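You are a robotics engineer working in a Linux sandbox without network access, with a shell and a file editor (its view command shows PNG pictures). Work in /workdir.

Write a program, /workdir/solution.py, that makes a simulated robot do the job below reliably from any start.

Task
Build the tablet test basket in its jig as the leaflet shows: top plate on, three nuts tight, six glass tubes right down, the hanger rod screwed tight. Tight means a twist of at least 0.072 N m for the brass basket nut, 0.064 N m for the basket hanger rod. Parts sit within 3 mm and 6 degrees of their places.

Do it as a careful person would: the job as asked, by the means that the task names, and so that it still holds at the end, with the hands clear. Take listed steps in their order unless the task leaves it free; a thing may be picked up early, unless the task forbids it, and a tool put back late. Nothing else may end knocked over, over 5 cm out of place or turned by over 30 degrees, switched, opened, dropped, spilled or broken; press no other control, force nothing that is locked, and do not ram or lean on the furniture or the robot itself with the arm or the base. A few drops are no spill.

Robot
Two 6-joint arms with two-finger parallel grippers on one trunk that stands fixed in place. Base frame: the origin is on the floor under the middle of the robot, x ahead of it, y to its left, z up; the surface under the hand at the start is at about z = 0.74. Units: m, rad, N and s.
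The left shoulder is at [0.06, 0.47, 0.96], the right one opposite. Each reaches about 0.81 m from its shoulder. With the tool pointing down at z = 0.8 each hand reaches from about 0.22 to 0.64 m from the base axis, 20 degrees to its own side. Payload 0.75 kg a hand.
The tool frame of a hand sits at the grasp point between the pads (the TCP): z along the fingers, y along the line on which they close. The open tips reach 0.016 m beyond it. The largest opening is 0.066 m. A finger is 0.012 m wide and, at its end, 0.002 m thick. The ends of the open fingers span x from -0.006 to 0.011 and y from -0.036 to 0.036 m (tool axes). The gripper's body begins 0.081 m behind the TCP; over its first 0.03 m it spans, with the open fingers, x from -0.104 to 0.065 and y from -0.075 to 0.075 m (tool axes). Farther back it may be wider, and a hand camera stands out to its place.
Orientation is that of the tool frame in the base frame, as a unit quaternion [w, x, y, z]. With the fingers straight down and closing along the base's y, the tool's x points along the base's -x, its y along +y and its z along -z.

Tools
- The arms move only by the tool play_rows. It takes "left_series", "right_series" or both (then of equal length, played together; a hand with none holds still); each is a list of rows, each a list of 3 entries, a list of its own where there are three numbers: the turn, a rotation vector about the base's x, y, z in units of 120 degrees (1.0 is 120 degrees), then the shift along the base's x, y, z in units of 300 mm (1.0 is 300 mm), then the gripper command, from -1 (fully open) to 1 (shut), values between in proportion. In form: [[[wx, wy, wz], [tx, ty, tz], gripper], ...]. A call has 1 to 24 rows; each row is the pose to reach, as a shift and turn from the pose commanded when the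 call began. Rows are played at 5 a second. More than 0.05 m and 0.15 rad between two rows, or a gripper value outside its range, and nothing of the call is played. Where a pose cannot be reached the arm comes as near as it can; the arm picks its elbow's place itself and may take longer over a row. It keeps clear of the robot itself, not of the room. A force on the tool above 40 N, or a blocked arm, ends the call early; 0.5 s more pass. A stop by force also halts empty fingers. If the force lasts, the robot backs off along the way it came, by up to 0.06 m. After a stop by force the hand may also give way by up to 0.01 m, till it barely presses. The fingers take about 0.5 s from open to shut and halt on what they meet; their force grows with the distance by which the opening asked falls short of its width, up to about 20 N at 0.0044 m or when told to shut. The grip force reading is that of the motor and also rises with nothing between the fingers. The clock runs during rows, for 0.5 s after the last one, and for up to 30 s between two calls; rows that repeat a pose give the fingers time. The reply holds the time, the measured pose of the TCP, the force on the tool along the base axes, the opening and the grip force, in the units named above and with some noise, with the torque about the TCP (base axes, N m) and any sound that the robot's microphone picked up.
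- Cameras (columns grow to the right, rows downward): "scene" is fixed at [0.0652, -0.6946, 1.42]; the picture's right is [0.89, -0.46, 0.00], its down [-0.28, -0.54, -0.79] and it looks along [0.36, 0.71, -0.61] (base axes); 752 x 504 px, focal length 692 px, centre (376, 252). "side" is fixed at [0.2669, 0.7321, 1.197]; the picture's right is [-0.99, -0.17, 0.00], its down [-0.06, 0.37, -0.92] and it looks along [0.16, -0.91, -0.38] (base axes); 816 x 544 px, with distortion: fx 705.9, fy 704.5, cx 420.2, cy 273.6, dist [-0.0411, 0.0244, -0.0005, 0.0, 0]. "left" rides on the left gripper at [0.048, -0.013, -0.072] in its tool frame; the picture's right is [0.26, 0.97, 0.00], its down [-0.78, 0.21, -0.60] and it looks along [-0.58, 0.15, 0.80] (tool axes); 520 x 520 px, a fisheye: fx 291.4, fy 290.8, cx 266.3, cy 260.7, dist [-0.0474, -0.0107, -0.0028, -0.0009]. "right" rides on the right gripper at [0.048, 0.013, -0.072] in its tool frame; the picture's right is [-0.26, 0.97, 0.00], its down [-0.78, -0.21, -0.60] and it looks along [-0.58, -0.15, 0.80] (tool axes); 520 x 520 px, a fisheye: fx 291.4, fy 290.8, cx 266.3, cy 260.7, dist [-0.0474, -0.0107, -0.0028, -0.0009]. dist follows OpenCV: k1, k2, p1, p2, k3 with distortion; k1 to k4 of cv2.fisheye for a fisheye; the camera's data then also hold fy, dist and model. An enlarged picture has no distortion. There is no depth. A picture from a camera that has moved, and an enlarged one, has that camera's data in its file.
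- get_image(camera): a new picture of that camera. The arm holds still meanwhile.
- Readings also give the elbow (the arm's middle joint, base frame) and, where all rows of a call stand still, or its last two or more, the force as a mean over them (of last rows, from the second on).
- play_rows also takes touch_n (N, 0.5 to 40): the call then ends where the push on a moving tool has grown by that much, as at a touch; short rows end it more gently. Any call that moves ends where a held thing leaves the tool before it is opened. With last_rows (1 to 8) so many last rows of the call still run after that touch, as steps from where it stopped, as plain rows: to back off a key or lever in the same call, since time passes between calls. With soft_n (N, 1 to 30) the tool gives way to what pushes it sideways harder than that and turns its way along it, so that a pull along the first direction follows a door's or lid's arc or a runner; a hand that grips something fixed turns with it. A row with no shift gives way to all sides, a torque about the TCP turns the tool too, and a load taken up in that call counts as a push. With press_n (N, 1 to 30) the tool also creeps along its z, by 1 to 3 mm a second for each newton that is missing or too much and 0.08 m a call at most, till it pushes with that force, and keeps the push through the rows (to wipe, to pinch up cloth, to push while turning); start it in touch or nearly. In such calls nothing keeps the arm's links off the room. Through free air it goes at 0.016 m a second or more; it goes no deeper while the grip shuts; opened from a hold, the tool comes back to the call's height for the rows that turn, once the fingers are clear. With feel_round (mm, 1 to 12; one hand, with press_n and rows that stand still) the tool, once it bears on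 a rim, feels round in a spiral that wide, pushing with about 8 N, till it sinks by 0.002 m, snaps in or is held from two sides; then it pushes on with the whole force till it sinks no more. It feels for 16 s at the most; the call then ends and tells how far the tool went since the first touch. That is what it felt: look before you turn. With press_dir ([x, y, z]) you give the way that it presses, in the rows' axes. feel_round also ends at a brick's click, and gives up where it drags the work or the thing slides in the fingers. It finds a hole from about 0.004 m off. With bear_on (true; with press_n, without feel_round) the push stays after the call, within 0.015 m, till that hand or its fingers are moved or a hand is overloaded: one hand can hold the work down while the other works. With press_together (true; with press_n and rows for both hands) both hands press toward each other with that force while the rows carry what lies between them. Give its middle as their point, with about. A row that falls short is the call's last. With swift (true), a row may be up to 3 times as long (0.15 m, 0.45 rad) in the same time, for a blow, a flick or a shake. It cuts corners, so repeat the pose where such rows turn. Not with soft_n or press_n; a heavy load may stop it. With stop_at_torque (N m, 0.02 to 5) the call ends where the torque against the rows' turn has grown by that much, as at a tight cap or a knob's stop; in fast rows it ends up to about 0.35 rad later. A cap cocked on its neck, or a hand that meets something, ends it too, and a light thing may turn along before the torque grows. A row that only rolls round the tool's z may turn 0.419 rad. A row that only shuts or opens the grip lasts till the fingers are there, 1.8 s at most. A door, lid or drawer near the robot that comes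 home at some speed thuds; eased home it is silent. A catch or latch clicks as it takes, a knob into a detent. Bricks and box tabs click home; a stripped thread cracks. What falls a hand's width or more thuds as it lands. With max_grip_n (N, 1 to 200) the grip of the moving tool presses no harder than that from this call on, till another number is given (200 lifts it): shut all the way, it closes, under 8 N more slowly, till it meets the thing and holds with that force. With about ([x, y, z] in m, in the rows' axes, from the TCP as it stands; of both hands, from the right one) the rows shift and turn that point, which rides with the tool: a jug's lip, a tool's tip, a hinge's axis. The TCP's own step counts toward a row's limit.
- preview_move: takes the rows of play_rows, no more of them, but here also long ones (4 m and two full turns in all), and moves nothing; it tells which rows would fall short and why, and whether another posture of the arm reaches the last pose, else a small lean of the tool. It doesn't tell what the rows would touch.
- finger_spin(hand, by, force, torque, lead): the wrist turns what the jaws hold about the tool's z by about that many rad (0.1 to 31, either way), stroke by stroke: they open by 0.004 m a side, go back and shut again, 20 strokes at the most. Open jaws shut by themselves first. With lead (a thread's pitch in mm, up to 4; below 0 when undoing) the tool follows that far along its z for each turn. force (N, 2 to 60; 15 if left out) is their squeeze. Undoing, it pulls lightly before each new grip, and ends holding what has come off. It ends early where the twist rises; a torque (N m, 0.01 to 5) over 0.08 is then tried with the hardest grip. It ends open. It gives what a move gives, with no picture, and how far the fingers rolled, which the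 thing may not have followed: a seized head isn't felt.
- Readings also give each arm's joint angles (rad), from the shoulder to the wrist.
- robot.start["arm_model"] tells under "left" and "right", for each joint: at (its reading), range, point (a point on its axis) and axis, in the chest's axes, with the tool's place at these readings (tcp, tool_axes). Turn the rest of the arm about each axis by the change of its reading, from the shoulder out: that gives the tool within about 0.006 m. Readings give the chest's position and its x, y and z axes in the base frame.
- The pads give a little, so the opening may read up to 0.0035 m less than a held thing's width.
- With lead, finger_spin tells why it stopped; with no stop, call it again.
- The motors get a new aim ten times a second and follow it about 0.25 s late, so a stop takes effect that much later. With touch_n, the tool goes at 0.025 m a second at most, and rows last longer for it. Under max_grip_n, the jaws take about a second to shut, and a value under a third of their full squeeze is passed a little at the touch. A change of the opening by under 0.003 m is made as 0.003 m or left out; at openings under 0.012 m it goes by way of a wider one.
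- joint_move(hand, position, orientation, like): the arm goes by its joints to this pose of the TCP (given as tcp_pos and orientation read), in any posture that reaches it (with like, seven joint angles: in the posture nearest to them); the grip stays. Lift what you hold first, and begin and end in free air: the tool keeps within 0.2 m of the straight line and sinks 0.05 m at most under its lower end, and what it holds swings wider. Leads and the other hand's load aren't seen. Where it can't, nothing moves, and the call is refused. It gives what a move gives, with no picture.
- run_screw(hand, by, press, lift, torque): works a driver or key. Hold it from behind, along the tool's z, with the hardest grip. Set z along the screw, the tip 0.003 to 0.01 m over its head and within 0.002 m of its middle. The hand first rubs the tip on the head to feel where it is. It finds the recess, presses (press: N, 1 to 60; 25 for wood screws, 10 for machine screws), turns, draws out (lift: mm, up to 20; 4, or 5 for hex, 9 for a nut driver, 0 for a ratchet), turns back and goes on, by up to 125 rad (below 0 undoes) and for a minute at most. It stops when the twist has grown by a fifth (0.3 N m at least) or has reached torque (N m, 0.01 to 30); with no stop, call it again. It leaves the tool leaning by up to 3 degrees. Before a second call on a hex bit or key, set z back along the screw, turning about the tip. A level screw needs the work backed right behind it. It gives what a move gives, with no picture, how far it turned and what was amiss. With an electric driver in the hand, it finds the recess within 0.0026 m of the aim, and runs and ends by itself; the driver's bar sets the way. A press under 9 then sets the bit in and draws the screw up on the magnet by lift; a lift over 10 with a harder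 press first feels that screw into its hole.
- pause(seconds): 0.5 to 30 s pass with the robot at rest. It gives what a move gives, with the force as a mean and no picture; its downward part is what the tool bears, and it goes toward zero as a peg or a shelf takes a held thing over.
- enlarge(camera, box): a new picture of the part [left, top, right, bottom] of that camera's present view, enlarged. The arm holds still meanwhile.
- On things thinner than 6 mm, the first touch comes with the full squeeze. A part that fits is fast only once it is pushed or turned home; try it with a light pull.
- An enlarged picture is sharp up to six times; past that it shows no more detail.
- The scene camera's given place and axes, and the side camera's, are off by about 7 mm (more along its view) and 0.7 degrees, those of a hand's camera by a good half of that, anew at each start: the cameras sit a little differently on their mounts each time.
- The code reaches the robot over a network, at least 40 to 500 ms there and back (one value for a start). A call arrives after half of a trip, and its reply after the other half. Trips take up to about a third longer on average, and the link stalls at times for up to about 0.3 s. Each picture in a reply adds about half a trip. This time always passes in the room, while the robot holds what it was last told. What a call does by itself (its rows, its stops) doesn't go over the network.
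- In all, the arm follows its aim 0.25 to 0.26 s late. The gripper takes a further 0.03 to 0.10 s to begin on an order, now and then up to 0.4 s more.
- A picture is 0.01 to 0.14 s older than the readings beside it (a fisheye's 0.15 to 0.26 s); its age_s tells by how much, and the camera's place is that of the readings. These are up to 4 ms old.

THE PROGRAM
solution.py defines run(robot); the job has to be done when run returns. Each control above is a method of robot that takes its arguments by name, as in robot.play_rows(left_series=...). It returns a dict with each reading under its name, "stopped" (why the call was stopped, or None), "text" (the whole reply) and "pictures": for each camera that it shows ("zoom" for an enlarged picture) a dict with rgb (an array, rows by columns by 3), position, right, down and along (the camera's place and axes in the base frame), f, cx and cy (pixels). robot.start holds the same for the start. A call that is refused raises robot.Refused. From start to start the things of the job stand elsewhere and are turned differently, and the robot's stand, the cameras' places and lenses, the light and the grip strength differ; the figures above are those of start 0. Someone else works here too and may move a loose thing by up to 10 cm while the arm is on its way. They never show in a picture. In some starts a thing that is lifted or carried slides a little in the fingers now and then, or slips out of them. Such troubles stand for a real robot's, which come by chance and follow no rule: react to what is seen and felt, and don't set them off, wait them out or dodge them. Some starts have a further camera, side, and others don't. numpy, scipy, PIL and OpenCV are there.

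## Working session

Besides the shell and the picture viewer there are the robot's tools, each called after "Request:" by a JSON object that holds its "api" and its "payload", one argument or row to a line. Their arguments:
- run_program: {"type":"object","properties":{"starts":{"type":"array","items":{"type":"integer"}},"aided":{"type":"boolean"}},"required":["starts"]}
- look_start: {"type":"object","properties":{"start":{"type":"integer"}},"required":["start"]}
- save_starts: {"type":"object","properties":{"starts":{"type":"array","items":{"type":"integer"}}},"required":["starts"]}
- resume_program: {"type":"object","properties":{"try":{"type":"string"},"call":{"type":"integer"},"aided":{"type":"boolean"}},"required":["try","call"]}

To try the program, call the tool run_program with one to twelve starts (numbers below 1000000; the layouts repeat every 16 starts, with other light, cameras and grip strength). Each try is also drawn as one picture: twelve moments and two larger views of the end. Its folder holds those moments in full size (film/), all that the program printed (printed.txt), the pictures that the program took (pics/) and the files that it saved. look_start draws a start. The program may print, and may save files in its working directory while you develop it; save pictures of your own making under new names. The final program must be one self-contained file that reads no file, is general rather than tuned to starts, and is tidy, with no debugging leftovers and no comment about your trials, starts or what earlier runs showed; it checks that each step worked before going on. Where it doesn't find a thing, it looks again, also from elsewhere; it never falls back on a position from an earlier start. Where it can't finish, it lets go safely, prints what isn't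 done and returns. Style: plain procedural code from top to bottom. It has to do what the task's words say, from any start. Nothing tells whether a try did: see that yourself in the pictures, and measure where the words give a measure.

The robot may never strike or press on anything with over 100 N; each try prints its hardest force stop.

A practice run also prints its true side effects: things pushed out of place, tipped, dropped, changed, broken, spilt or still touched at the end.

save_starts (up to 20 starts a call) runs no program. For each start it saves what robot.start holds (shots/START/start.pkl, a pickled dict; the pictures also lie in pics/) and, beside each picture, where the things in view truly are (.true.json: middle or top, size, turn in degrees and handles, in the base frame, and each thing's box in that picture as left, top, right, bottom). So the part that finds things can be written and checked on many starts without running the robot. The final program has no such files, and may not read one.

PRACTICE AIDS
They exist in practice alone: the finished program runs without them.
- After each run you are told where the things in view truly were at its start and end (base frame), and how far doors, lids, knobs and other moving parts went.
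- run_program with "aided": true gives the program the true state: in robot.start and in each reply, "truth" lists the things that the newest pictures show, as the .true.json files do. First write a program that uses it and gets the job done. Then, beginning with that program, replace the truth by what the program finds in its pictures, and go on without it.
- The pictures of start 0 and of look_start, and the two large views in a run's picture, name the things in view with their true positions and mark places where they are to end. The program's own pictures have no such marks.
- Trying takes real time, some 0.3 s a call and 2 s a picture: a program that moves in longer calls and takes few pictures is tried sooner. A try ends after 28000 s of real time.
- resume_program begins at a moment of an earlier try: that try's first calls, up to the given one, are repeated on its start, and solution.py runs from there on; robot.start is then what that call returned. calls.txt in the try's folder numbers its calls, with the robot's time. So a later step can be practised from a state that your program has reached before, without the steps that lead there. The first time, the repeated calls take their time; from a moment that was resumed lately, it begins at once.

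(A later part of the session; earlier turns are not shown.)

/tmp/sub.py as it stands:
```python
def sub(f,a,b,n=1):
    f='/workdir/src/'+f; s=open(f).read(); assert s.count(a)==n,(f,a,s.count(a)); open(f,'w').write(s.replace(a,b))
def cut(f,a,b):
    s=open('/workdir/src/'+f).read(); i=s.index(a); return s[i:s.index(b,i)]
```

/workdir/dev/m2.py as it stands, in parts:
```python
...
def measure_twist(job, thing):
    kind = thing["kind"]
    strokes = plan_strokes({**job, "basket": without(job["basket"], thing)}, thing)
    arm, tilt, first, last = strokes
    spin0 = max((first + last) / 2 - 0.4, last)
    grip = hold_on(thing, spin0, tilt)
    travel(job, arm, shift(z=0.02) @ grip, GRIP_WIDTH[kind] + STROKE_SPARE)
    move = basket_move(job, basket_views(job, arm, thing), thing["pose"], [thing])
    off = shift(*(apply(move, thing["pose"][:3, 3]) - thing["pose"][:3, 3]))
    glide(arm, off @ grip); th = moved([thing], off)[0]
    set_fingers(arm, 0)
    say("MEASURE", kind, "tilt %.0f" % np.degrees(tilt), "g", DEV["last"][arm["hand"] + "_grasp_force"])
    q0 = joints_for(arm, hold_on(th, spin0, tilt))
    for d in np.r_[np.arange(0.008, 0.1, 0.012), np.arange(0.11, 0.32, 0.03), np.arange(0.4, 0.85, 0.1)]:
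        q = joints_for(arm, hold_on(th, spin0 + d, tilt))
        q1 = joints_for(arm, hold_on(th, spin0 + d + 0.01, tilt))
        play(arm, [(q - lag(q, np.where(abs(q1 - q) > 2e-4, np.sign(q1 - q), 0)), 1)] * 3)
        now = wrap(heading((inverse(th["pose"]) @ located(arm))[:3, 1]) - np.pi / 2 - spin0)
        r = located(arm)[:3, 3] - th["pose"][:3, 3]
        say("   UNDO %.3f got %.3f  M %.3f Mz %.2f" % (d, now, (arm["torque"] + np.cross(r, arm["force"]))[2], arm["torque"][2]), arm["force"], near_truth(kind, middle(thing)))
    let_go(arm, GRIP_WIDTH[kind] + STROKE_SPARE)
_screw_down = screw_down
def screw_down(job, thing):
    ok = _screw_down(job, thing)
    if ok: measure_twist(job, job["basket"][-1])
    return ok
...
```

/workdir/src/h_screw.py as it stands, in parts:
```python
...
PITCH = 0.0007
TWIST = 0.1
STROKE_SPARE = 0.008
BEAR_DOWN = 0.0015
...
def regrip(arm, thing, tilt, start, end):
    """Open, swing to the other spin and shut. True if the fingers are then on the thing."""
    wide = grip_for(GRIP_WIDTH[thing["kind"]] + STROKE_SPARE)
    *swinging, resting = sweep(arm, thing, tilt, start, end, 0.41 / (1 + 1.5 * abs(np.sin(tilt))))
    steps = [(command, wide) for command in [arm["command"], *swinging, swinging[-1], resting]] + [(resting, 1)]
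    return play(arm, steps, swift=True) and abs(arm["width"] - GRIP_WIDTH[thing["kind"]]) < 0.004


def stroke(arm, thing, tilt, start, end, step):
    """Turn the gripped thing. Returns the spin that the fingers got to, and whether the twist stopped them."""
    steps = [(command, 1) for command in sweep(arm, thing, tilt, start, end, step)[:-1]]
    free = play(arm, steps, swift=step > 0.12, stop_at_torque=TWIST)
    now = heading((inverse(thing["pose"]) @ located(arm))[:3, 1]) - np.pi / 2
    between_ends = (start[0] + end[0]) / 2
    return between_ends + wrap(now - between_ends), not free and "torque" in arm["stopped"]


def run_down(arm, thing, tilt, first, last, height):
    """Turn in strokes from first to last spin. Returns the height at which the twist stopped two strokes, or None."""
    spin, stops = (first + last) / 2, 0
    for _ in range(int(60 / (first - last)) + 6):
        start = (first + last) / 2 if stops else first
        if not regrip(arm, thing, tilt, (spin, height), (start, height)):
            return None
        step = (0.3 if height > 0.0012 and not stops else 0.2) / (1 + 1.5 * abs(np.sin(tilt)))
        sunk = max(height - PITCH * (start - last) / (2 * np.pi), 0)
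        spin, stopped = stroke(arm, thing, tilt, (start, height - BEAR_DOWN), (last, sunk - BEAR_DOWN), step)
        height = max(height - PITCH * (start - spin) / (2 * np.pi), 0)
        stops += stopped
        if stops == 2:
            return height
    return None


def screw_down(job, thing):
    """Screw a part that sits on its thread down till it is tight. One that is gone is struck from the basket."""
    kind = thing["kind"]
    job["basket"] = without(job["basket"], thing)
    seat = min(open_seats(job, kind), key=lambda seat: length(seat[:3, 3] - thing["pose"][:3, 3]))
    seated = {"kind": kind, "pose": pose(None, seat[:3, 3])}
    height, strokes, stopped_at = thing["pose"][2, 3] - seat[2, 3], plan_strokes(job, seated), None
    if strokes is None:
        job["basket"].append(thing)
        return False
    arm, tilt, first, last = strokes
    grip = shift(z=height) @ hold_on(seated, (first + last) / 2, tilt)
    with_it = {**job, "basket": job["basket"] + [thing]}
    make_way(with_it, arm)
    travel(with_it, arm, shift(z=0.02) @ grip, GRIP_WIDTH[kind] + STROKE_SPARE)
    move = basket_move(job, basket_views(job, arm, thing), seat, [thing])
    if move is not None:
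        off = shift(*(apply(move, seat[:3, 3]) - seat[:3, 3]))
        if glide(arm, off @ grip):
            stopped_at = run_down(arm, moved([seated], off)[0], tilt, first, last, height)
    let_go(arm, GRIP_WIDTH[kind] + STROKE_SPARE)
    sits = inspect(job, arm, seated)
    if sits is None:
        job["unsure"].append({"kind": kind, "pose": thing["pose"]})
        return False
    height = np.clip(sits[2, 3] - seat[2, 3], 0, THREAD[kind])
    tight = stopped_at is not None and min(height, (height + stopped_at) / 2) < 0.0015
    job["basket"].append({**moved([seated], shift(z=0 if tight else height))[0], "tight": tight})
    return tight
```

```bash
cd /workdir; for d in runs/028_start64 runs/028_start73 runs/028_start76; do echo == $d; grep -E "STROKES|turn|regrip" $d/dev.txt | cut -c1-130 | awk '/STROKES/{print; t=($0 ~ /array\(\[ +0\./)?0:1; next} t&&/turn/{print}' | head -75; done
```

```text
== runs/028_start64
[182 278s cpu30] STROKES ('right', array([ 36., 450., 350.]))
[190 300s cpu31]     turn (np.float64(1.75), False) h 2.5 [1.66 1.16 3.55] w 13.8 F [-6.8 -7.6  2.8] Mz 0.07 roll 0.03 []
[192 308s cpu31]     turn (np.float64(1.74), False) h 2.3 [1.21 1.5  3.13] w 13.8 F [-5.8 -8.3  2.7] Mz 0.10 roll -0.00 []
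[194 316s cpu31]     turn (np.float64(1.74), False) h 2.1 [-0.18  1.1   0.85] w 13.8 F [-6.9 -8.6  1.1] Mz 0.06 roll 0.00 []
[196 323s cpu31]     turn (np.float64(1.74), False) h 1.9 [0.22 1.39 1.48] w 13.8 F [-6.5 -8.6  1.5] Mz 0.07 roll 0.01 []
[198 330s cpu31]     turn (np.float64(1.74), False) h 1.7 [0.15 1.42 0.86] w 13.8 F [-7.2 -8.9  1.6] Mz 0.09 roll 0.01 []
[200 338s cpu31]     turn (np.float64(1.74), False) h 1.5 [0.13 1.24 0.85] w 13.8 F [-6.5 -8.   1.1] Mz 0.08 roll -0.04 []
[202 345s cpu31]     turn (np.float64(1.74), False) h 1.3 [0.96 1.16 2.78] w 13.8 F [-3.9 -5.5  2.2] Mz 0.04 roll -0.00 []
[204 352s cpu31]     turn (np.float64(1.74), False) h 1.1 [0.63 1.28 1.66] w 13.8 F [-5.2 -6.8  1. ] Mz 0.06 roll -0.04 []
[206 359s cpu31]     turn (np.float64(1.74), False) h 1.0 [1.38 1.17 2.88] w 13.8 F [-4.1 -6.2  1.8] Mz 0.05 roll 0.03 []
[208 367s cpu31]     turn (np.float64(1.74), False) h 0.8 [-0.11  1.34  1.21] w 13.8 F [-6.8 -8.4  2.1] Mz 0.07 roll 0.00 []
[210 374s cpu31]     turn (np.float64(1.74), False) h 0.6 [0.31 1.67 1.63] w 13.8 F [-7.5 -9.6  2.2] Mz 0.08 roll -0.03 []
[212 382s cpu31]     turn (np.float64(1.74), False) h 0.4 [0.   1.57 1.71] w 13.8 F [-6.1 -7.5  2.1] Mz 0.07 roll 0.00 []
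[214 389s cpu31]     turn (np.float64(1.74), False) h 0.2 [0.47 1.05 3.63] w 13.8 F [-6.5 -7.4  1.6] Mz 0.05 roll 0.06 []
[216 397s cpu31]     turn (np.float64(1.74), False) h -0.0 [0.1  1.18 1.89] w 13.8 F [-7.3 -7.9  0.9] Mz 0.07 roll -0.00 []
[218 404s cpu31]     turn (np.float64(1.74), False) h -0.2 [-0.26  1.43  2.19] w 13.8 F [-8.1 -9.1  2.3] Mz 0.08 roll 0.01 []
[220 411s cpu31]     turn (np.float64(1.74), False) h -0.4 [0.54 1.5  1.19] w 13.8 F [-7.3 -9.1  1.6] Mz 0.08 roll -0.01 []
[222 420s cpu31]     turn (np.float64(1.74), False) h -0.6 [0.14 0.87 1.85] w 13.8 F [-5.8 -8.6  2.4] Mz 0.11 roll 0.00 []
[224 429s cpu31]     turn (np.float64(1.74), False) h -0.8 [0.34 1.64 0.95] w 13.8 F [-6.3 -8.1  0.9] Mz 0.04 roll 0.02 []
[226 437s cpu31]     turn (np.float64(1.74), False) h -1.0 [ 0.18  0.91 -0.18] w 13.8 F [-4.5 -8.8  1.6] Mz 0.10 roll -0.02 []
[228 446s cpu31]     turn (np.float64(1.74), False) h -1.2 [-0.33  1.    0.4 ] w 13.8 F [-7.3 -8.6  1.6] Mz 0.04 roll 0.04 []
[230 454s cpu31]     turn (np.float64(1.74), False) h -1.4 [0.11 1.4  2.36] w 13.8 F [-6.3 -9.2  1.6] Mz 0.08 roll -0.02 []
[232 464s cpu31]     turn (np.float64(1.74), False) h -1.5 [0.31 1.46 1.98] w 13.8 F [-6.3 -8.6  2.4] Mz 0.10 roll -0.01 []
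[234 473s cpu31]     turn (np.float64(1.74), False) h -1.5 [-0.21  1.51  1.35] w 13.8 F [-6.5 -8.1  1.3] Mz 0.05 roll 0.01 []
[236 481s cpu31]     turn (np.float64(1.74), False) h -1.5 [0.96 1.77 2.83] w 13.8 F [-6.9 -7.9  3.2] Mz 0.16 roll -0.03 []
[239 487s cpu31]     turn (np.float64(0.33), True) h -1.5 [-1.73 -1.15  2.68] w 13.8 F [-4.8 -2.2  0.4] Mz -0.05 roll -0.05 []
[242 493s cpu31]     turn (np.float64(0.38), True) h -1.5 [3.59 1.6  1.68] w 13.8 F [-2.3 -2.7 -0.7] Mz 0.03 roll 0.01 []
[276 547s cpu35] STROKES ('left', array([ 28., 380., 240.]))
[284 564s cpu35]     turn (np.float64(2.44), False) h 2.4 [ 0.01 -0.17  3.6 ] w 13.8 F [-11.8  10.2   4.3] Mz 0.08 roll -0.01 []
[286 574s cpu35]     turn (np.float64(2.45), False) h 2.2 [-0.45 -0.12  1.68] w 13.8 F [-9.9  8.1  1.6] Mz 0.11 roll -0.01 []
[288 582s cpu35]     turn (np.float64(2.44), False) h 1.9 [-0.98 -1.11  2.05] w 13.8 F [-11.    8.5   2.9] Mz 0.09 roll 0.01 []
[290 590s cpu35]     turn (np.float64(2.45), False) h 1.6 [-0.34  0.03  0.33] w 13.8 F [-9.7  6.9  0.6] Mz 0.09 roll 0.00 []
[292 598s cpu35]     turn (np.float64(2.44), False) h 1.3 [-0.8  -0.63  1.1 ] w 13.8 F [-9.7  8.7  2.2] Mz 0.05 roll 0.01 []
[294 606s cpu35]     turn (np.float64(2.44), False) h 1.1 [-0.6  -0.42  1.38] w 13.8 F [-10.    8.1   2.2] Mz 0.09 roll -0.01 []
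[296 614s cpu35]     turn (np.float64(2.44), False) h 0.8 [-0.6  -0.8   0.95] w 13.8 F [-10.9   7.5   2.6] Mz 0.07 roll 0.01 []
[298 623s cpu35]     turn (np.float64(2.44), False) h 0.5 [-0.39  0.1   0.03] w 13.8 F [-9.7  5.   0.3] Mz 0.08 roll 0.00 []
[300 631s cpu35]     turn (np.float64(2.44), False) h 0.3 [0.01 0.51 1.49] w 13.8 F [-11.4   8.8   1.5] Mz 0.07 roll -0.02 []
[302 640s cpu36]     turn (np.float64(2.45), False) h -0.0 [-0.67 -0.78  1.46] w 13.8 F [-10.    8.1   2.4] Mz 0.14 roll -0.01 []
[304 649s cpu36]     turn (np.float64(2.45), False) h -0.3 [-0.39 -0.29 -0.06] w 13.8 F [-10.9   7.9   1.5] Mz 0.11 roll -0.00 []
[306 658s cpu36]     turn (np.float64(2.44), False) h -0.6 [-0.75 -0.87  0.82] w 13.8 F [-10.5   8.9   1.9] Mz 0.11 roll -0.01 []
[308 667s cpu36]     turn (np.float64(2.45), False) h -0.8 [-0.18  0.26 -0.61] w 13.8 F [-10.4   7.7   0.3] Mz 0.10 roll -0.05 []
[310 677s cpu36]     turn (np.float64(2.44), False) h -1.1 [-0.56 -0.59  0.75] w 13.8 F [-10.7   6.7   0.8] Mz 0.07 roll 0.01 []
[312 688s cpu36]     turn (np.float64(2.44), False) h -1.4 [-0.5  -0.3   0.33] w 13.8 F [-9.   7.8  1. ] Mz 0.13 roll 0.00 []
[314 700s cpu36]     turn (np.float64(2.44), False) h -1.5 [-0.35 -0.38  2.55] w 13.8 F [-10.    8.6   3.2] Mz 0.10 roll -0.07 []
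[317 707s cpu36]     turn (np.float64(0.38), True) h -1.5 [-0.64  1.17  3.18] w 13.8 F [-1.1  2.2 -0.5] Mz -0.02 roll 0.01 []
[320 712s cpu36]     turn (np.float64(0.06), True) h -1.5 [ 0.99 -1.63  0.51] w 13.8 F [-2.9  3.4 -0.2] Mz 0.00 roll -0.01 []
[435 886s cpu62] STROKES ('right', array([ 10., 490., 320.]))
[443 909s cpu63]     turn (np.float64(2.97), False) h 2.4 [-0.22  1.11  0.44] w 14.9 F [-5.7 -6.6  0.7] Mz 0.03 roll -0.00 []
[445 916s cpu63]     turn (np.float64(2.97), False) h 2.0 [0.56 0.77 1.62] w 14.0 F [-6.8 -6.5  1.5] Mz 0.03 roll -0.01 []
[447 924s cpu63]     turn (np.float64(2.97), False) h 1.7 [-0.8   1.67  0.09] w 13.8 F [1.1 0.  3.3] Mz 0.02 roll -0.04 []
[449 932s cpu63]     turn (np.float64(2.96), False) h 1.4 [-0.77  0.89  0.28] w 14.0 F [-6.  -6.8  0.1] Mz 0.02 roll -0.01 []
[451 940s cpu63]     turn (np.float64(2.97), False) h 1.0 [0.02 1.29 1.  ] w 14.0 F [-6.8 -6.8  0.8] Mz 0.08 roll -0.07 []
[453 948s cpu63]     turn (np.float64(2.97), False) h 0.7 [0.06 0.85 0.52] w 14.0 F [-4.  -4.2  1.2] Mz 0.02 roll -0.02 []
[455 955s cpu63]     turn (np.float64(2.96), False) h 0.4 [0.05 1.53 2.36] w 13.8 F [-8.1 -7.8  2.1] Mz 0.03 roll -0.01 []
[457 963s cpu63]     turn (np.float64(2.97), False) h 0.1 [-0.07  1.68  0.9 ] w 13.8 F [-6.7 -7.   1.8] Mz 0.05 roll -0.03 []
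[459 970s cpu63]     turn (np.float64(2.96), False) h -0.3 [-0.4   0.72 -2.11] w 14.0 F [-6.1 -7.   0.4] Mz 0.04 roll -0.03 []
[461 978s cpu63]     turn (np.float64(2.97), False) h -0.6 [-0.    1.06 -0.16] w 14.0 F [-6.7 -7.1  1.1] Mz 0.02 roll 0.01 []
[463 987s cpu63]     turn (np.float64(2.97), False) h -0.9 [-0.6   1.43 -0.45] w 14.0 F [-5.7 -7.2  1. ] Mz 0.04 roll -0.01 []
[465 996s cpu63]     turn (np.float64(2.97), False) h -1.3 [-0.22  1.22  0.18] w 13.8 F [-6.4 -7.   1.6] Mz 0.03 roll 0.01 []
[468 1004s cpu63]     turn (np.float64(0.9), True) h -1.5 [-1.37 -0.42  1.99] w 13.8 F [1.3 1.8 0.1] Mz 0.03 roll -0.01 []
[471 1009s cpu63]     turn (np.float64(0.25), True) h -1.5 [0.83 1.74 1.18] w 13.8 F [-3.1 -3.4  0.4] Mz 0.05 roll -0.05 []
[738 1486s cpu107] STROKES ('right', array([ 36., 460., 350.]))
[746 1507s cpu108]     turn (np.float64(1.91), False) h 2.5 [-1.5   1.35  2.44] w 20.3 F [-6.6 -8.8  0.2] Mz 0.10 roll -0.05 []
[748 1515s cpu108]     turn (np.float64(1.91), False) h 2.3 [-1.43  1.49  2.25] w 20.3 F [-6.5 -8.6  1.5] Mz 0.07 roll -0.01 []
[750 1523s cpu108]     turn (np.float64(1.92), False) h 2.1 [-0.6   1.48  2.34] w 20.5 F [-6.6 -8.1  1.5] Mz 0.06 roll 0.07 []
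[752 1531s cpu108]     turn (np.float64(1.91), False) h 1.8 [-0.9   1.15  2.37] w 20.0 F [-5.8 -8.6  1.3] Mz 0.06 roll -0.04 []
[754 1540s cpu108]     turn (np.float64(1.92), False) h 1.6 [-0.9   1.24  1.22] w 20.3 F [-5.8 -9.3  0.3] Mz 0.06 roll 0.05 []
[756 1548s cpu108]     turn (np.float64(1.92), False) h 1.4 [-0.87  0.83  0.23] w 20.3 F [-5.4 -8.3 -0.5] Mz 0.07 roll 0.05 []
[758 1556s cpu108]     turn (np.float64(1.92), False) h 1.2 [-0.88  0.6   0.03] w 20.0 F [-6.  -8.8 -0.4] Mz 0.09 roll -0.02 []
[760 1564s cpu108]     turn (np.float64(1.92), False) h 1.0 [-0.77  1.2   1.4 ] w 20.5 F [-6.7 -8.   0.8] Mz 0.05 roll 0.08 []
[762 1572s cpu108]     turn (np.float64(1.92), False) h 0.8 [-0.37  1.07  3.86] w 20.3 F [-6.7 -8.6  2. ] Mz 0.04 roll 0.02 []
[764 1580s cpu108]     turn (np.float64(1.92), False) h 0.6 [-0.64  0.84  1.  ] w 20.0 F [-4.6 -8.9  1.2] Mz 0.07 roll 0.08 []
[766 1589s cpu108]     turn (np.float64(1.92), False) h 0.4 [-0.86  0.8   0.49] w 20.5 F [-6.1 -8.1 -0.4] Mz 0.07 roll 0.03 []
[768 1596s cpu108]     turn (np.float64(1.92), False) h 0.1 [-0.15  0.99  0.51] w 20.3 F [-5.7 -9.2  0.5] Mz 0.08 roll 0.08 []
[770 1605s cpu108]     turn (np.float64(1.92), False) h -0.1 [-1.18  1.06  0.29] w 20.0 F [-6.9 -9.1  0.9] Mz 0.07 roll -0.01 []
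== runs/028_start73
[184 260s cpu31] STROKES ('left', array([ 36., 370., 260.]))
[192 276s cpu31]     turn (np.float64(1.92), False) h 2.5 [ 0.47 -1.47  2.36] w 14.0 F [-9.3  5.7  1.9] Mz 0.09 roll 0.06 []
[194 284s cpu31]     turn (np.float64(1.92), False) h 2.3 [ 0.08 -0.31  0.01] w 14.8 F [-8.6  5.2  1.2] Mz 0.08 roll 0.05 []
[196 292s cpu31]     turn (np.float64(1.92), False) h 2.1 [ 0.86 -1.18  2.6 ] w 14.0 F [-10.4   7.1   2.9] Mz 0.08 roll 0.01 []
[198 299s cpu31]     turn (np.float64(1.91), False) h 1.8 [ 1.   -1.13  1.19] w 14.8 F [-9.2  5.7  0.4] Mz 0.11 roll 0.02 []
[200 306s cpu31]     turn (np.float64(1.92), False) h 1.6 [ 0.41 -1.76  2.31] w 14.0 F [-8.1  4.5  1.2] Mz 0.12 roll -0.06 []
[202 314s cpu31]     turn (np.float64(1.92), False) h 1.4 [ 0.26 -1.25  0.5 ] w 14.6 F [-10.6   6.7   1.2] Mz 0.10 roll 0.02 []
[204 322s cpu31]     turn (np.float64(1.91), False) h 1.2 [ 0.52 -1.56  1.04] w 14.2 F [-9.1  4.8  2.2] Mz 0.09 roll -0.06 []
[206 330s cpu31]     turn (np.float64(1.92), False) h 1.0 [ 0.59 -0.33  2.24] w 14.4 F [-8.4  4.8  2.5] Mz 0.10 roll -0.01 []
[208 338s cpu31]     turn (np.float64(1.91), False) h 0.8 [ 1.11 -1.03  1.35] w 14.6 F [-10.1   6.9   2.4] Mz 0.07 roll 0.03 []
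[210 346s cpu31]     turn (np.float64(1.91), False) h 0.6 [ 0.07 -0.93  0.36] w 14.0 F [-7.4  4.7  1.3] Mz 0.09 roll -0.01 []
[212 353s cpu31]     turn (np.float64(1.92), False) h 0.4 [ 0.18 -1.75 -0.54] w 14.8 F [-9.   4.8  1.4] Mz 0.04 roll 0.03 []
[214 361s cpu31]     turn (np.float64(1.92), False) h 0.1 [ 0.78 -0.72  0.68] w 14.0 F [-9.4  5.8  2.5] Mz 0.05 roll 0.04 []
[216 369s cpu32]     turn (np.float64(1.91), False) h -0.1 [ 0.06 -1.77  1.33] w 14.6 F [-8.   5.3  2.7] Mz 0.09 roll 0.01 []
[218 376s cpu32]     turn (np.float64(1.91), False) h -0.3 [ 0.1  -1.35  0.82] w 14.0 F [-8.4  4.7  1.2] Mz 0.09 roll -0.04 []
[220 384s cpu32]     turn (np.float64(1.92), False) h -0.5 [ 0.46 -1.83  0.81] w 14.6 F [-8.8  5.2  1.6] Mz 0.09 roll 0.05 []
[222 394s cpu32]     turn (np.float64(1.92), False) h -0.7 [ 0.3  -1.45  0.53] w 14.0 F [-9.4  5.1  2.1] Mz 0.06 roll -0.01 []
[224 404s cpu32]     turn (np.float64(1.92), False) h -0.9 [ 0.19 -1.15  0.05] w 14.6 F [-8.7  5.9  2.4] Mz 0.07 roll 0.03 []
[226 414s cpu32]     turn (np.float64(1.92), False) h -1.1 [ 0.27 -1.23 -0.25] w 14.4 F [-9.8  5.8  1.7] Mz 0.04 roll 0.03 []
[228 424s cpu32]     turn (np.float64(1.91), False) h -1.4 [ 0.22 -1.23  0.88] w 14.0 F [-8.6  4.5  1.2] Mz 0.10 roll -0.04 []
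[230 434s cpu32]     turn (np.float64(1.92), False) h -1.5 [-0.04 -1.71  0.64] w 14.0 F [-9.3  4.8  2. ] Mz 0.21 roll -0.11 []
[233 441s cpu32]     turn (np.float64(0.44), True) h -1.5 [-1.63  1.39  0.39] w 13.8 F [-1.2  1.4  0.6] Mz 0.04 roll -0.00 []
[236 446s cpu32]     turn (np.float64(0.28), True) h -1.5 [ 1.63 -2.39  2.48] w 14.0 F [-2.1  1.  -0.4] Mz -0.05 roll -0.04 []
[266 487s cpu35] STROKES ('right', array([ 36., 470., 340.]))
[274 510s cpu35]     turn (np.float64(2.27), False) h 2.4 [-0.13  0.27  0.4 ] w 14.8 F [-4.8 -8.7  1.4] Mz 0.11 roll 0.07 []
[276 518s cpu35]     turn (np.float64(2.27), False) h 2.2 [ 0.57 -0.68  0.76] w 14.8 F [-4.  -8.2  1.7] Mz 0.11 roll -0.05 []
[278 528s cpu35]     turn (np.float64(2.27), False) h 1.9 [-0.    0.01 -0.53] w 14.6 F [-4.8 -9.   0. ] Mz 0.11 roll 0.00 []
[280 538s cpu35]     turn (np.float64(2.27), False) h 1.7 [ 0.43 -0.29  0.24] w 14.0 F [-4.2 -7.6  0.5] Mz 0.12 roll 0.04 []
[282 548s cpu35]     turn (np.float64(2.27), False) h 1.4 [ 0.2   0.12 -0.22] w 14.0 F [-5.9 -9.7  1.4] Mz 0.09 roll -0.00 []
[284 557s cpu35]     turn (np.float64(2.27), False) h 1.2 [ 0.86 -0.01  0.95] w 14.0 F [ -5.2 -11.2   2.6] Mz 0.09 roll -0.03 []
[286 567s cpu35]     turn (np.float64(2.26), False) h 0.9 [ 0.87 -0.43  1.43] w 14.0 F [-5.  -8.8  2.3] Mz 0.08 roll -0.05 []
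[288 576s cpu35]     turn (np.float64(2.27), False) h 0.7 [ 1.36 -0.35  0.66] w 14.0 F [-5.4 -9.3  3.3] Mz 0.09 roll -0.03 []
[290 584s cpu35]     turn (np.float64(2.26), False) h 0.4 [-0.35 -0.17  0.03] w 14.0 F [-4.4 -9.   1.7] Mz 0.08 roll -0.06 []
[292 593s cpu35]     turn (np.float64(2.26), False) h 0.2 [ 0.5  -0.22  0.43] w 14.0 F [ -5.5 -10.6   1.2] Mz 0.09 roll -0.01 []
[294 603s cpu35]     turn (np.float64(2.27), False) h -0.1 [ 1.01 -0.47 -0.2 ] w 14.0 F [-5.2 -9.9  1.5] Mz 0.12 roll -0.05 []
[296 613s cpu35]     turn (np.float64(2.27), False) h -0.3 [ 0.43  0.03 -0.45] w 14.0 F [ -4.9 -10.9   1.5] Mz 0.10 roll -0.00 []
[298 625s cpu35]     turn (np.float64(2.27), False) h -0.6 [ 0.31 -0.02  0.09] w 14.0 F [-5.5 -9.6  1.4] Mz 0.12 roll -0.05 []
[300 637s cpu35]     turn (np.float64(2.27), False) h -0.8 [-0.39 -0.72 -0.46] w 14.0 F [-4.6 -8.8  0.9] Mz 0.10 roll -0.02 []
[302 649s cpu35]     turn (np.float64(2.27), False) h -1.1 [ 0.31 -0.02 -0.31] w 14.0 F [-5.1 -9.9  2.2] Mz 0.11 roll -0.04 []
[304 660s cpu35]     turn (np.float64(2.26), False) h -1.3 [ 0.73 -0.61  1.07] w 14.0 F [-5.3 -9.5  2.1] Mz 0.07 roll -0.08 []
[307 671s cpu35]     turn (np.float64(2.11), True) h -1.5 [0.97 0.08 0.17] w 14.0 F [-1.3 -1.3  0.2] Mz 0.10 roll -0.08 []
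[310 677s cpu35]     turn (np.float64(0.16), True) h -1.5 [1.93 1.35 1.65] w 14.0 F [-3.9 -5.9 -0.3] Mz 0.08 roll -0.08 []
[342 724s cpu38] STROKES ('left', array([  0., 450., 180.]))
[647 1292s cpu92] STROKES ('left', array([ 36., 370., 250.]))
[655 1308s cpu92]     turn (np.float64(2.09), False) h 2.5 [ 0.46 -1.15  3.77] w 20.2 F [-7.8  4.8  1.2] Mz 0.07 roll -0.01 []
[657 1317s cpu92]     turn (np.float64(2.09), False) h 2.2 [ 0.33 -0.64  2.99] w 20.0 F [-7.4  4.6  0. ] Mz 0.12 roll -0.05 []
[659 1325s cpu92]     turn (np.float64(2.09), False) h 2.0 [ 0.44 -1.37  3.64] w 20.0 F [-9.1  6.3  1.7] Mz 0.03 roll 0.00 []
[661 1333s cpu92]     turn (np.float64(2.09), False) h 1.8 [ 0.55 -1.06  4.18] w 20.0 F [-8.1  6.2  2. ] Mz 0.08 roll -0.09 []
[663 1341s cpu92]     turn (np.float64(2.08), False) h 1.5 [ 0.05 -0.78  4.22] w 20.0 F [-7.6  4.3  1.6] Mz 0.10 roll -0.07 []
[665 1350s cpu92]     turn (np.float64(2.09), False) h 1.3 [ 0.12 -1.26  3.44] w 20.0 F [-7.2  5.3  1. ] Mz 0.13 roll -0.06 []
[667 1359s cpu92]     turn (np.float64(2.09), False) h 1.1 [ 0.1  -0.44  3.75] w 20.0 F [-7.8  4.8  1.3] Mz 0.09 roll -0.10 []
[669 1366s cpu92]     turn (np.float64(2.09), False) h 0.8 [ 0.3  -0.64  2.47] w 20.0 F [-7.9  4.7  0.3] Mz 0.11 roll -0.04 []
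[671 1374s cpu92]     turn (np.float64(2.09), False) h 0.6 [ 0.42 -1.13  3.52] w 20.2 F [-7.7  4.9  1. ] Mz 0.12 roll -0.10 []
[673 1382s cpu92]     turn (np.float64(2.08), False) h 0.4 [ 0.88 -0.39  5.9 ] w 20.2 F [-7.   5.7  2.6] Mz 0.13 roll -0.14 []
[675 1390s cpu92]     turn (np.float64(2.08), False) h 0.1 [ 0.72 -0.46  4.8 ] w 20.2 F [-7.7  4.1  0.4] Mz 0.07 roll -0.03 []
[677 1397s cpu92]     turn (np.float64(2.09), False) h -0.1 [ 0.67 -0.89  2.68] w 20.2 F [-8.4  5.7  0.1] Mz 0.10 roll -0.01 []
[679 1405s cpu92]     turn (np.float64(2.09), False) h -0.3 [ 0.79 -0.64  5.55] w 20.2 F [-7.   4.9  1. ] Mz 0.05 roll -0.05 []
[681 1414s cpu92]     turn (np.float64(2.09), False) h -0.6 [ 0.5  -0.64  3.26] w 20.2 F [-7.7  4.8  0. ] Mz 0.10 roll -0.04 []
[683 1423s cpu92]     turn (np.float64(2.09), False) h -0.8 [ 0.42 -1.15  4.31] w 20.2 F [-9.4  5.3  1.4] Mz 0.08 roll -0.03 []
[685 1433s cpu92]     turn (np.float64(2.09), False) h -1.0 [-0.28 -0.87  3.75] w 20.0 F [-8.6  5.4  1.1] Mz 0.13 roll -0.12 []
[687 1443s cpu93]     turn (np.float64(2.09), False) h -1.3 [ 0.47 -0.82  3.45] w 20.2 F [-8.2  6.   0. ] Mz 0.09 roll -0.06 []
[689 1452s cpu93]     turn (np.float64(2.08), False) h -1.5 [-0.01 -0.54  2.4 ] w 20.2 F [-8.2  4.4  0.6] Mz 0.15 roll -0.08 []
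[692 1459s cpu93]     turn (np.float64(0.42), True) h -1.5 [-2.06  0.84  2.46] w 20.4 F [ 0.5 -2.1  1. ] Mz 0.09 roll 0.07 []
[695 1464s cpu93]     turn (np.float64(0.1), True) h -1.5 [ 2.27 -2.75  2.91] w 20.2 F [ 1.6 -1.5  0.4] Mz -0.10 roll 0.07 []
== runs/028_start76
[260 326s cpu26] STROKES ('left', array([ 28., 380., 240.]))
[268 342s cpu26]     turn (np.float64(2.44), False) h 2.4 [-0.17 -1.06  1.67] w 14.1 F [-9.2  7.3  1.9] Mz 0.10 roll -0.01 []
[270 350s cpu26]     turn (np.float64(2.44), False) h 2.2 [-0.28 -1.79  3.08] w 14.1 F [-9.6  6.7  1.3] Mz 0.06 roll 0.00 []
[272 358s cpu26]     turn (np.float64(2.44), False) h 1.9 [-0.11 -1.5   3.33] w 14.1 F [-8.9  7.8  2.1] Mz 0.08 roll 0.02 []
[274 366s cpu26]     turn (np.float64(2.44), False) h 1.6 [-0.27 -1.39  1.27] w 14.1 F [-9.6  5.6  0.2] Mz 0.11 roll -0.03 []
[276 375s cpu26]     turn (np.float64(2.44), False) h 1.3 [-0.07 -0.65  0.91] w 14.1 F [-9.2  6.4  1.3] Mz 0.08 roll 0.04 []
[278 383s cpu26]     turn (np.float64(2.44), False) h 1.1 [ 0.13 -1.05  0.58] w 14.1 F [-9.3  7.1  1.8] Mz 0.07 roll 0.04 []
[280 392s cpu26]     turn (np.float64(2.44), False) h 0.8 [-0.01 -1.27  2.39] w 14.1 F [-6.   3.7  2.3] Mz 0.05 roll -0.04 []
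[282 399s cpu26]     turn (np.float64(2.44), False) h 0.5 [-0.11 -1.66  2.26] w 14.1 F [-9.5  6.1  3.2] Mz 0.07 roll 0.03 []
[284 408s cpu26]     turn (np.float64(2.44), False) h 0.3 [-0.7  -1.32  0.78] w 14.1 F [-8.8  5.4  1.3] Mz 0.02 roll 0.11 []
[286 416s cpu26]     turn (np.float64(2.44), False) h -0.0 [-0.17 -1.82  2.65] w 14.1 F [-9.1  6.6  2.6] Mz 0.05 roll 0.05 []
[288 424s cpu26]     turn (np.float64(2.44), False) h -0.3 [-0.01 -1.01  0.02] w 14.1 F [-8.2  5.6  0.3] Mz 0.08 roll 0.03 []
[290 432s cpu26]     turn (np.float64(2.44), False) h -0.6 [ 0.24 -1.86  1.17] w 14.1 F [-9.9  6.9  2.2] Mz 0.02 roll 0.04 []
[292 442s cpu26]     turn (np.float64(2.44), False) h -0.8 [-0.05 -0.34  0.17] w 14.1 F [-8.7  6.3  0.5] Mz 0.09 roll 0.01 []
[294 452s cpu26]     turn (np.float64(2.44), False) h -1.1 [-0.54 -1.31  0.56] w 14.1 F [-9.2  6.9  0.8] Mz 0.05 roll 0.04 []
[296 461s cpu26]     turn (np.float64(2.44), False) h -1.4 [-0.11 -1.44  1.04] w 14.1 F [-9.6  7.1  1.7] Mz 0.06 roll 0.04 []
[298 471s cpu26]     turn (np.float64(2.44), False) h -1.5 [-0.03 -1.39  1.58] w 14.1 F [-10.8   7.7   2. ] Mz 0.11 roll -0.02 []
[301 480s cpu26]     turn (np.float64(0.68), True) h -1.5 [-0.15  0.04  2.97] w 14.1 F [ 0.  -0.7 -0.4] Mz 0.07 roll -0.04 []
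[304 484s cpu26]     turn (np.float64(0.26), True) h -1.5 [ 1.97 -3.63  1.15] w 14.1 F [-2.8  2.7 -0.5] Mz -0.01 roll -0.01 []
[335 524s cpu29] STROKES ('right', array([ 10., 490., 330.]))
[343 543s cpu29]     turn (np.float64(2.8), False) h 2.4 [ 2.28 -1.09  1.79] w 14.1 F [-4.9 -9.6  2.9] Mz 0.03 roll -0.01 []
[345 550s cpu29]     turn (np.float64(2.8), False) h 2.1 [ 2.22 -0.68 -0.57] w 14.8 F [-5.4 -9.7  0.2] Mz 0.08 roll -0.03 []
[347 558s cpu29]     turn (np.float64(2.8), False) h 1.8 [ 1.76 -0.86 -0.67] w 14.1 F [ -5.2 -10.1   0.7] Mz 0.05 roll -0.01 []
[349 565s cpu29]     turn (np.float64(2.8), False) h 1.5 [ 1.72 -0.87 -1.45] w 14.8 F [-5.1 -9.8  0. ] Mz 0.06 roll -0.02 []
[351 572s cpu29]     turn (np.float64(2.79), False) h 1.1 [ 1.32 -0.41 -0.74] w 14.1 F [-4.7 -9.2  1.1] Mz 0.04 roll -0.00 []
[353 579s cpu29]     turn (np.float64(2.79), False) h 0.8 [ 1.78 -0.88 -0.65] w 14.8 F [-4.6 -9.   1.4] Mz 0.04 roll 0.00 []
[355 586s cpu29]     turn (np.float64(2.8), False) h 0.5 [ 1.76 -0.39 -0.94] w 14.1 F [-5.2 -9.8  1.8] Mz 0.06 roll -0.02 []
[357 593s cpu29]     turn (np.float64(2.8), False) h 0.2 [ 1.97 -0.76 -0.81] w 14.8 F [ -5.6 -10.6   0. ] Mz 0.05 roll -0.01 []
[359 600s cpu29]     turn (np.float64(2.79), False) h -0.1 [ 1.25 -0.2  -0.47] w 14.1 F [-5.1 -9.7  1.2] Mz 0.05 roll -0.03 []
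[361 607s cpu30]     turn (np.float64(2.79), False) h -0.4 [ 1.52 -1.06 -2.28] w 14.8 F [ -5.1 -10.   -0.6] Mz 0.05 roll -0.02 []
[363 615s cpu30]     turn (np.float64(2.79), False) h -0.7 [ 1.8  -0.65  1.52] w 14.1 F [-5.  -9.   1.5] Mz 0.07 roll -0.04 []
[365 624s cpu30]     turn (np.float64(2.8), False) h -1.0 [ 1.63 -0.67 -0.86] w 14.8 F [-4.6 -9.4 -0.3] Mz 0.07 roll -0.03 []
[367 633s cpu30]     turn (np.float64(2.8), False) h -1.3 [ 2.26 -0.7  -0.37] w 14.1 F [-4.1 -9.8  0.7] Mz 0.07 roll -0.05 []
[370 642s cpu30]     turn (np.float64(2.64), True) h -1.5 [ 0.3  -0.09 -1.93] w 14.1 F [3.  4.3 2.5] Mz 0.00 roll -0.01 []
[373 647s cpu30]     turn (np.float64(0.06), True) h -1.5 [ 0.99 -0.82 -0.51] w 14.8 F [ 0.  -0.9 -0.8] Mz 0.02 roll 0.01 []
[404 690s cpu32] STROKES ('left', array([  0., 440., 170.]))
[699 1185s cpu63] STROKES ('left', array([ 36., 390., 230.]))
[707 1202s cpu63]     turn (np.float64(2.79), False) h 2.4 [-0.07 -1.05  2.13] w 20.1 F [-10.    6.3   2.1] Mz 0.08 roll 0.02 []
[709 1211s cpu63]     turn (np.float64(2.79), False) h 2.1 [-0.71 -0.95  0.77] w 20.5 F [-8.9  5.1 -0.1] Mz 0.10 roll 0.02 []
[711 1220s cpu63]     turn (np.float64(2.79), False) h 1.8 [ 0.   -0.56  3.01] w 20.5 F [-7.1  5.4  1.7] Mz 0.09 roll 0.01 []
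[713 1229s cpu63]     turn (np.float64(2.79), False) h 1.5 [-0.15 -0.82  0.82] w 20.1 F [-9.8  5.7 -0.3] Mz 0.07 roll 0.08 []
[715 1238s cpu64]     turn (np.float64(2.79), False) h 1.1 [-0.81 -0.84 -0.41] w 20.1 F [-7.9  4.8  0.9] Mz 0.06 roll 0.09 []
[717 1247s cpu64]     turn (np.float64(2.79), False) h 0.8 [-0.52 -0.73  0.4 ] w 20.5 F [-9.7  6.4  0.3] Mz 0.10 roll -0.00 []
[719 1256s cpu64]     turn (np.float64(2.8), False) h 0.5 [-0.53 -1.04  2.44] w 20.1 F [-9.7  4.9  0.2] Mz 0.05 roll 0.08 []
[721 1265s cpu64]     turn (np.float64(2.79), False) h 0.2 [ 0.23 -0.49  1.75] w 20.5 F [-7.2  4.7 -0.1] Mz 0.10 roll 0.05 []
[723 1274s cpu64]     turn (np.float64(2.79), False) h -0.1 [-0.49 -0.97  0.65] w 20.5 F [-7.8  5.1 -0.3] Mz 0.05 roll 0.05 []
[725 1284s cpu64]     turn (np.float64(2.79), False) h -0.4 [-0.38 -0.5   2.1 ] w 20.1 F [-8.6  5.9  0.8] Mz 0.05 roll 0.05 []
[728 1296s cpu64]     turn (np.float64(2.78), False) h -0.7 [-0.12 -0.56  2.52] w 20.1 F [-8.5  6.9  0.9] Mz 0.08 roll -0.07 []
[731 1307s cpu64]     turn (np.float64(2.79), False) h -1.0 [-0.25 -0.3   0.68] w 20.5 F [-9.6  5.3  0.6] Mz 0.08 roll -0.02 []
[734 1319s cpu64]     turn (np.float64(2.78), False) h -1.3 [-0.6  -0.7   3.16] w 20.1 F [-8.7  5.7  2.4] Mz 0.11 roll -0.18 []
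[737 1329s cpu64]     turn (np.float64(1.78), True) h -1.5 [ 1.02 -3.33  3.54] w 20.1 F [-1.9  1.3 -0.5] Mz -0.07 roll -0.04 []
[740 1333s cpu64]     turn (np.float64(0.07), True) h -1.5 [ 1.55 -2.32  1.46] w 20.5 F [ 0.7 -1.6  0.3] Mz -0.04 roll 0.08 []
```

```bash
cd /workdir; cat > /tmp/e1.py <<'EOF'
exec(open('/tmp/sub.py').read())
import os
print(open('/tmp/sub.py').read())
EOF
python3 /tmp/e1.py; grep -n "def let_go" -A16 src/g_hand.py
```

```text
def sub(f,a,b,n=1):
    f='/workdir/src/'+f; s=open(f).read(); assert s.count(a)==n,(f,a,s.count(a)); open(f,'w').write(s.replace(a,b))
def cut(f,a,b):
    s=open('/workdir/src/'+f).read(); i=s.index(a); return s[i:s.index(b,i)]

98:def let_go(arm, opening):
99-    arm["held"] = None
100-    set_fingers(arm, opening)
101-    glide(arm, shift(z=0.022) @ located(arm))
102-
103-
104-def leave_on_table(job, arm, place):
105-    """Bring the held part straight to this place on the table and let go of it."""
106-    kind = arm["held"]["kind"]
107-    glide(arm, tool_for(arm, place), 0.003)
108-    job["loose"].append({"kind": kind, "pose": pose(place[:3, :3], [*in_hand(arm)["pose"][:2, 3], place[2, 3]])})
109-    let_go(arm, GRIP_WIDTH[kind] + 0.012)
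110-
111-
112-def set_down(job, arm, place):
113-    """Carry the held part to a place on the table. False if it is lost on the way."""
114-    travel(job, arm, tool_for(arm, shift(z=0.02) @ place))
```

```bash
cd /workdir; cat > /tmp/e1.py <<'EOF'
exec(open('/tmp/sub.py').read())
f='h_screw.py'
sub(f,'TWIST = 0.1\n','TWIST, FIRM_TWIST = 0.1, 0.17\nLAST_TURN = 1.0\n')
sub(f,'def stroke(arm, thing, tilt, start, end, step):','def stroke(arm, thing, tilt, start, end, step, twist):')
sub(f,'stop_at_torque=TWIST','stop_at_torque=twist')
sub(f,cut(f,'def run_down','def screw_down'),'''def run_down(arm, thing, tilt, first, last, height):
    """Turn in strokes from first to last spin. Returns the (spin, height) at which the twist stopped two, or None."""
    spin, stops = (first + last) / 2, 0
    for _ in range(int(60 / (first - last)) + 6):
        start = (first + last) / 2 if stops else first
        if not regrip(arm, thing, tilt, (spin, height), (start, height)):
            return None
        step = (0.3 if height > 0.0012 and not stops else 0.2) / (1 + 1.5 * abs(np.sin(tilt)))
        sunk = max(height - PITCH * (start - last) / (2 * np.pi), 0)
        spin, stopped = stroke(arm, thing, tilt, (start, height - BEAR_DOWN), (last, sunk - BEAR_DOWN), step, TWIST)
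        height = max(height - PITCH * (start - spin) / (2 * np.pi), 0)
        stops += stopped
        if stops == 2:
            return spin, height
    return None


def tighten(arm, thing, tilt, first, last, height):
    """Run the part down and end with a slow, firmer stroke, as a stop by twist turns it back a little.

    Returns the height at which the part came to a stop, or None.
    """
    stop = run_down(arm, thing, tilt, first, last, height)
    if stop is None:
        return None
    start, height = min((first + last + LAST_TURN) / 2, first), stop[1]
    if not regrip(arm, thing, tilt, stop, (start, height)):
        return None
    stroke(arm, thing, tilt, (start, height - BEAR_DOWN), (first + last - start, height - BEAR_DOWN), 0.06, FIRM_TWIST)
    return height


''')
sub(f,'stopped_at = run_down(arm, moved','stopped_at = tighten(arm, moved')
EOF
python3 /tmp/e1.py
python3 - <<'EOF'
s=open('/workdir/dev/m2.py').read()
s=s.replace("np.r_[np.arange(0.008, 0.1, 0.012), np.arange(0.11, 0.32, 0.03), np.arange(0.4, 0.85, 0.1)]","np.r_[np.arange(0.02, 0.13, 0.02), np.arange(0.2, 1.15, 0.1)]")
s=s.replace("spin0 = max((first + last) / 2 - 0.4, last)","spin0 = max((first + last) / 2 - 0.5, last)")
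open('/workdir/dev/m2.py','w').write(s)
EOF
cd dev; python3 build.py tr.py m2.py; awk 'length>120' ../src/h_screw.py; sed -n '/^def regrip/,/^def stroke/p' ../src/h_screw.py
```

```text
1974 lines
def regrip(arm, thing, tilt, start, end):
    """Open, swing to the other spin and shut. True if the fingers are then on the thing."""
    wide = grip_for(GRIP_WIDTH[thing["kind"]] + STROKE_SPARE)
    *swinging, resting = sweep(arm, thing, tilt, start, end, 0.41 / (1 + 1.5 * abs(np.sin(tilt))))
    steps = [(command, wide) for command in [arm["command"], *swinging, swinging[-1], resting]] + [(resting, 1)]
    return play(arm, steps, swift=True) and abs(arm["width"] - GRIP_WIDTH[thing["kind"]]) < 0.004


def stroke(arm, thing, tilt, start, end, step, twist):
```

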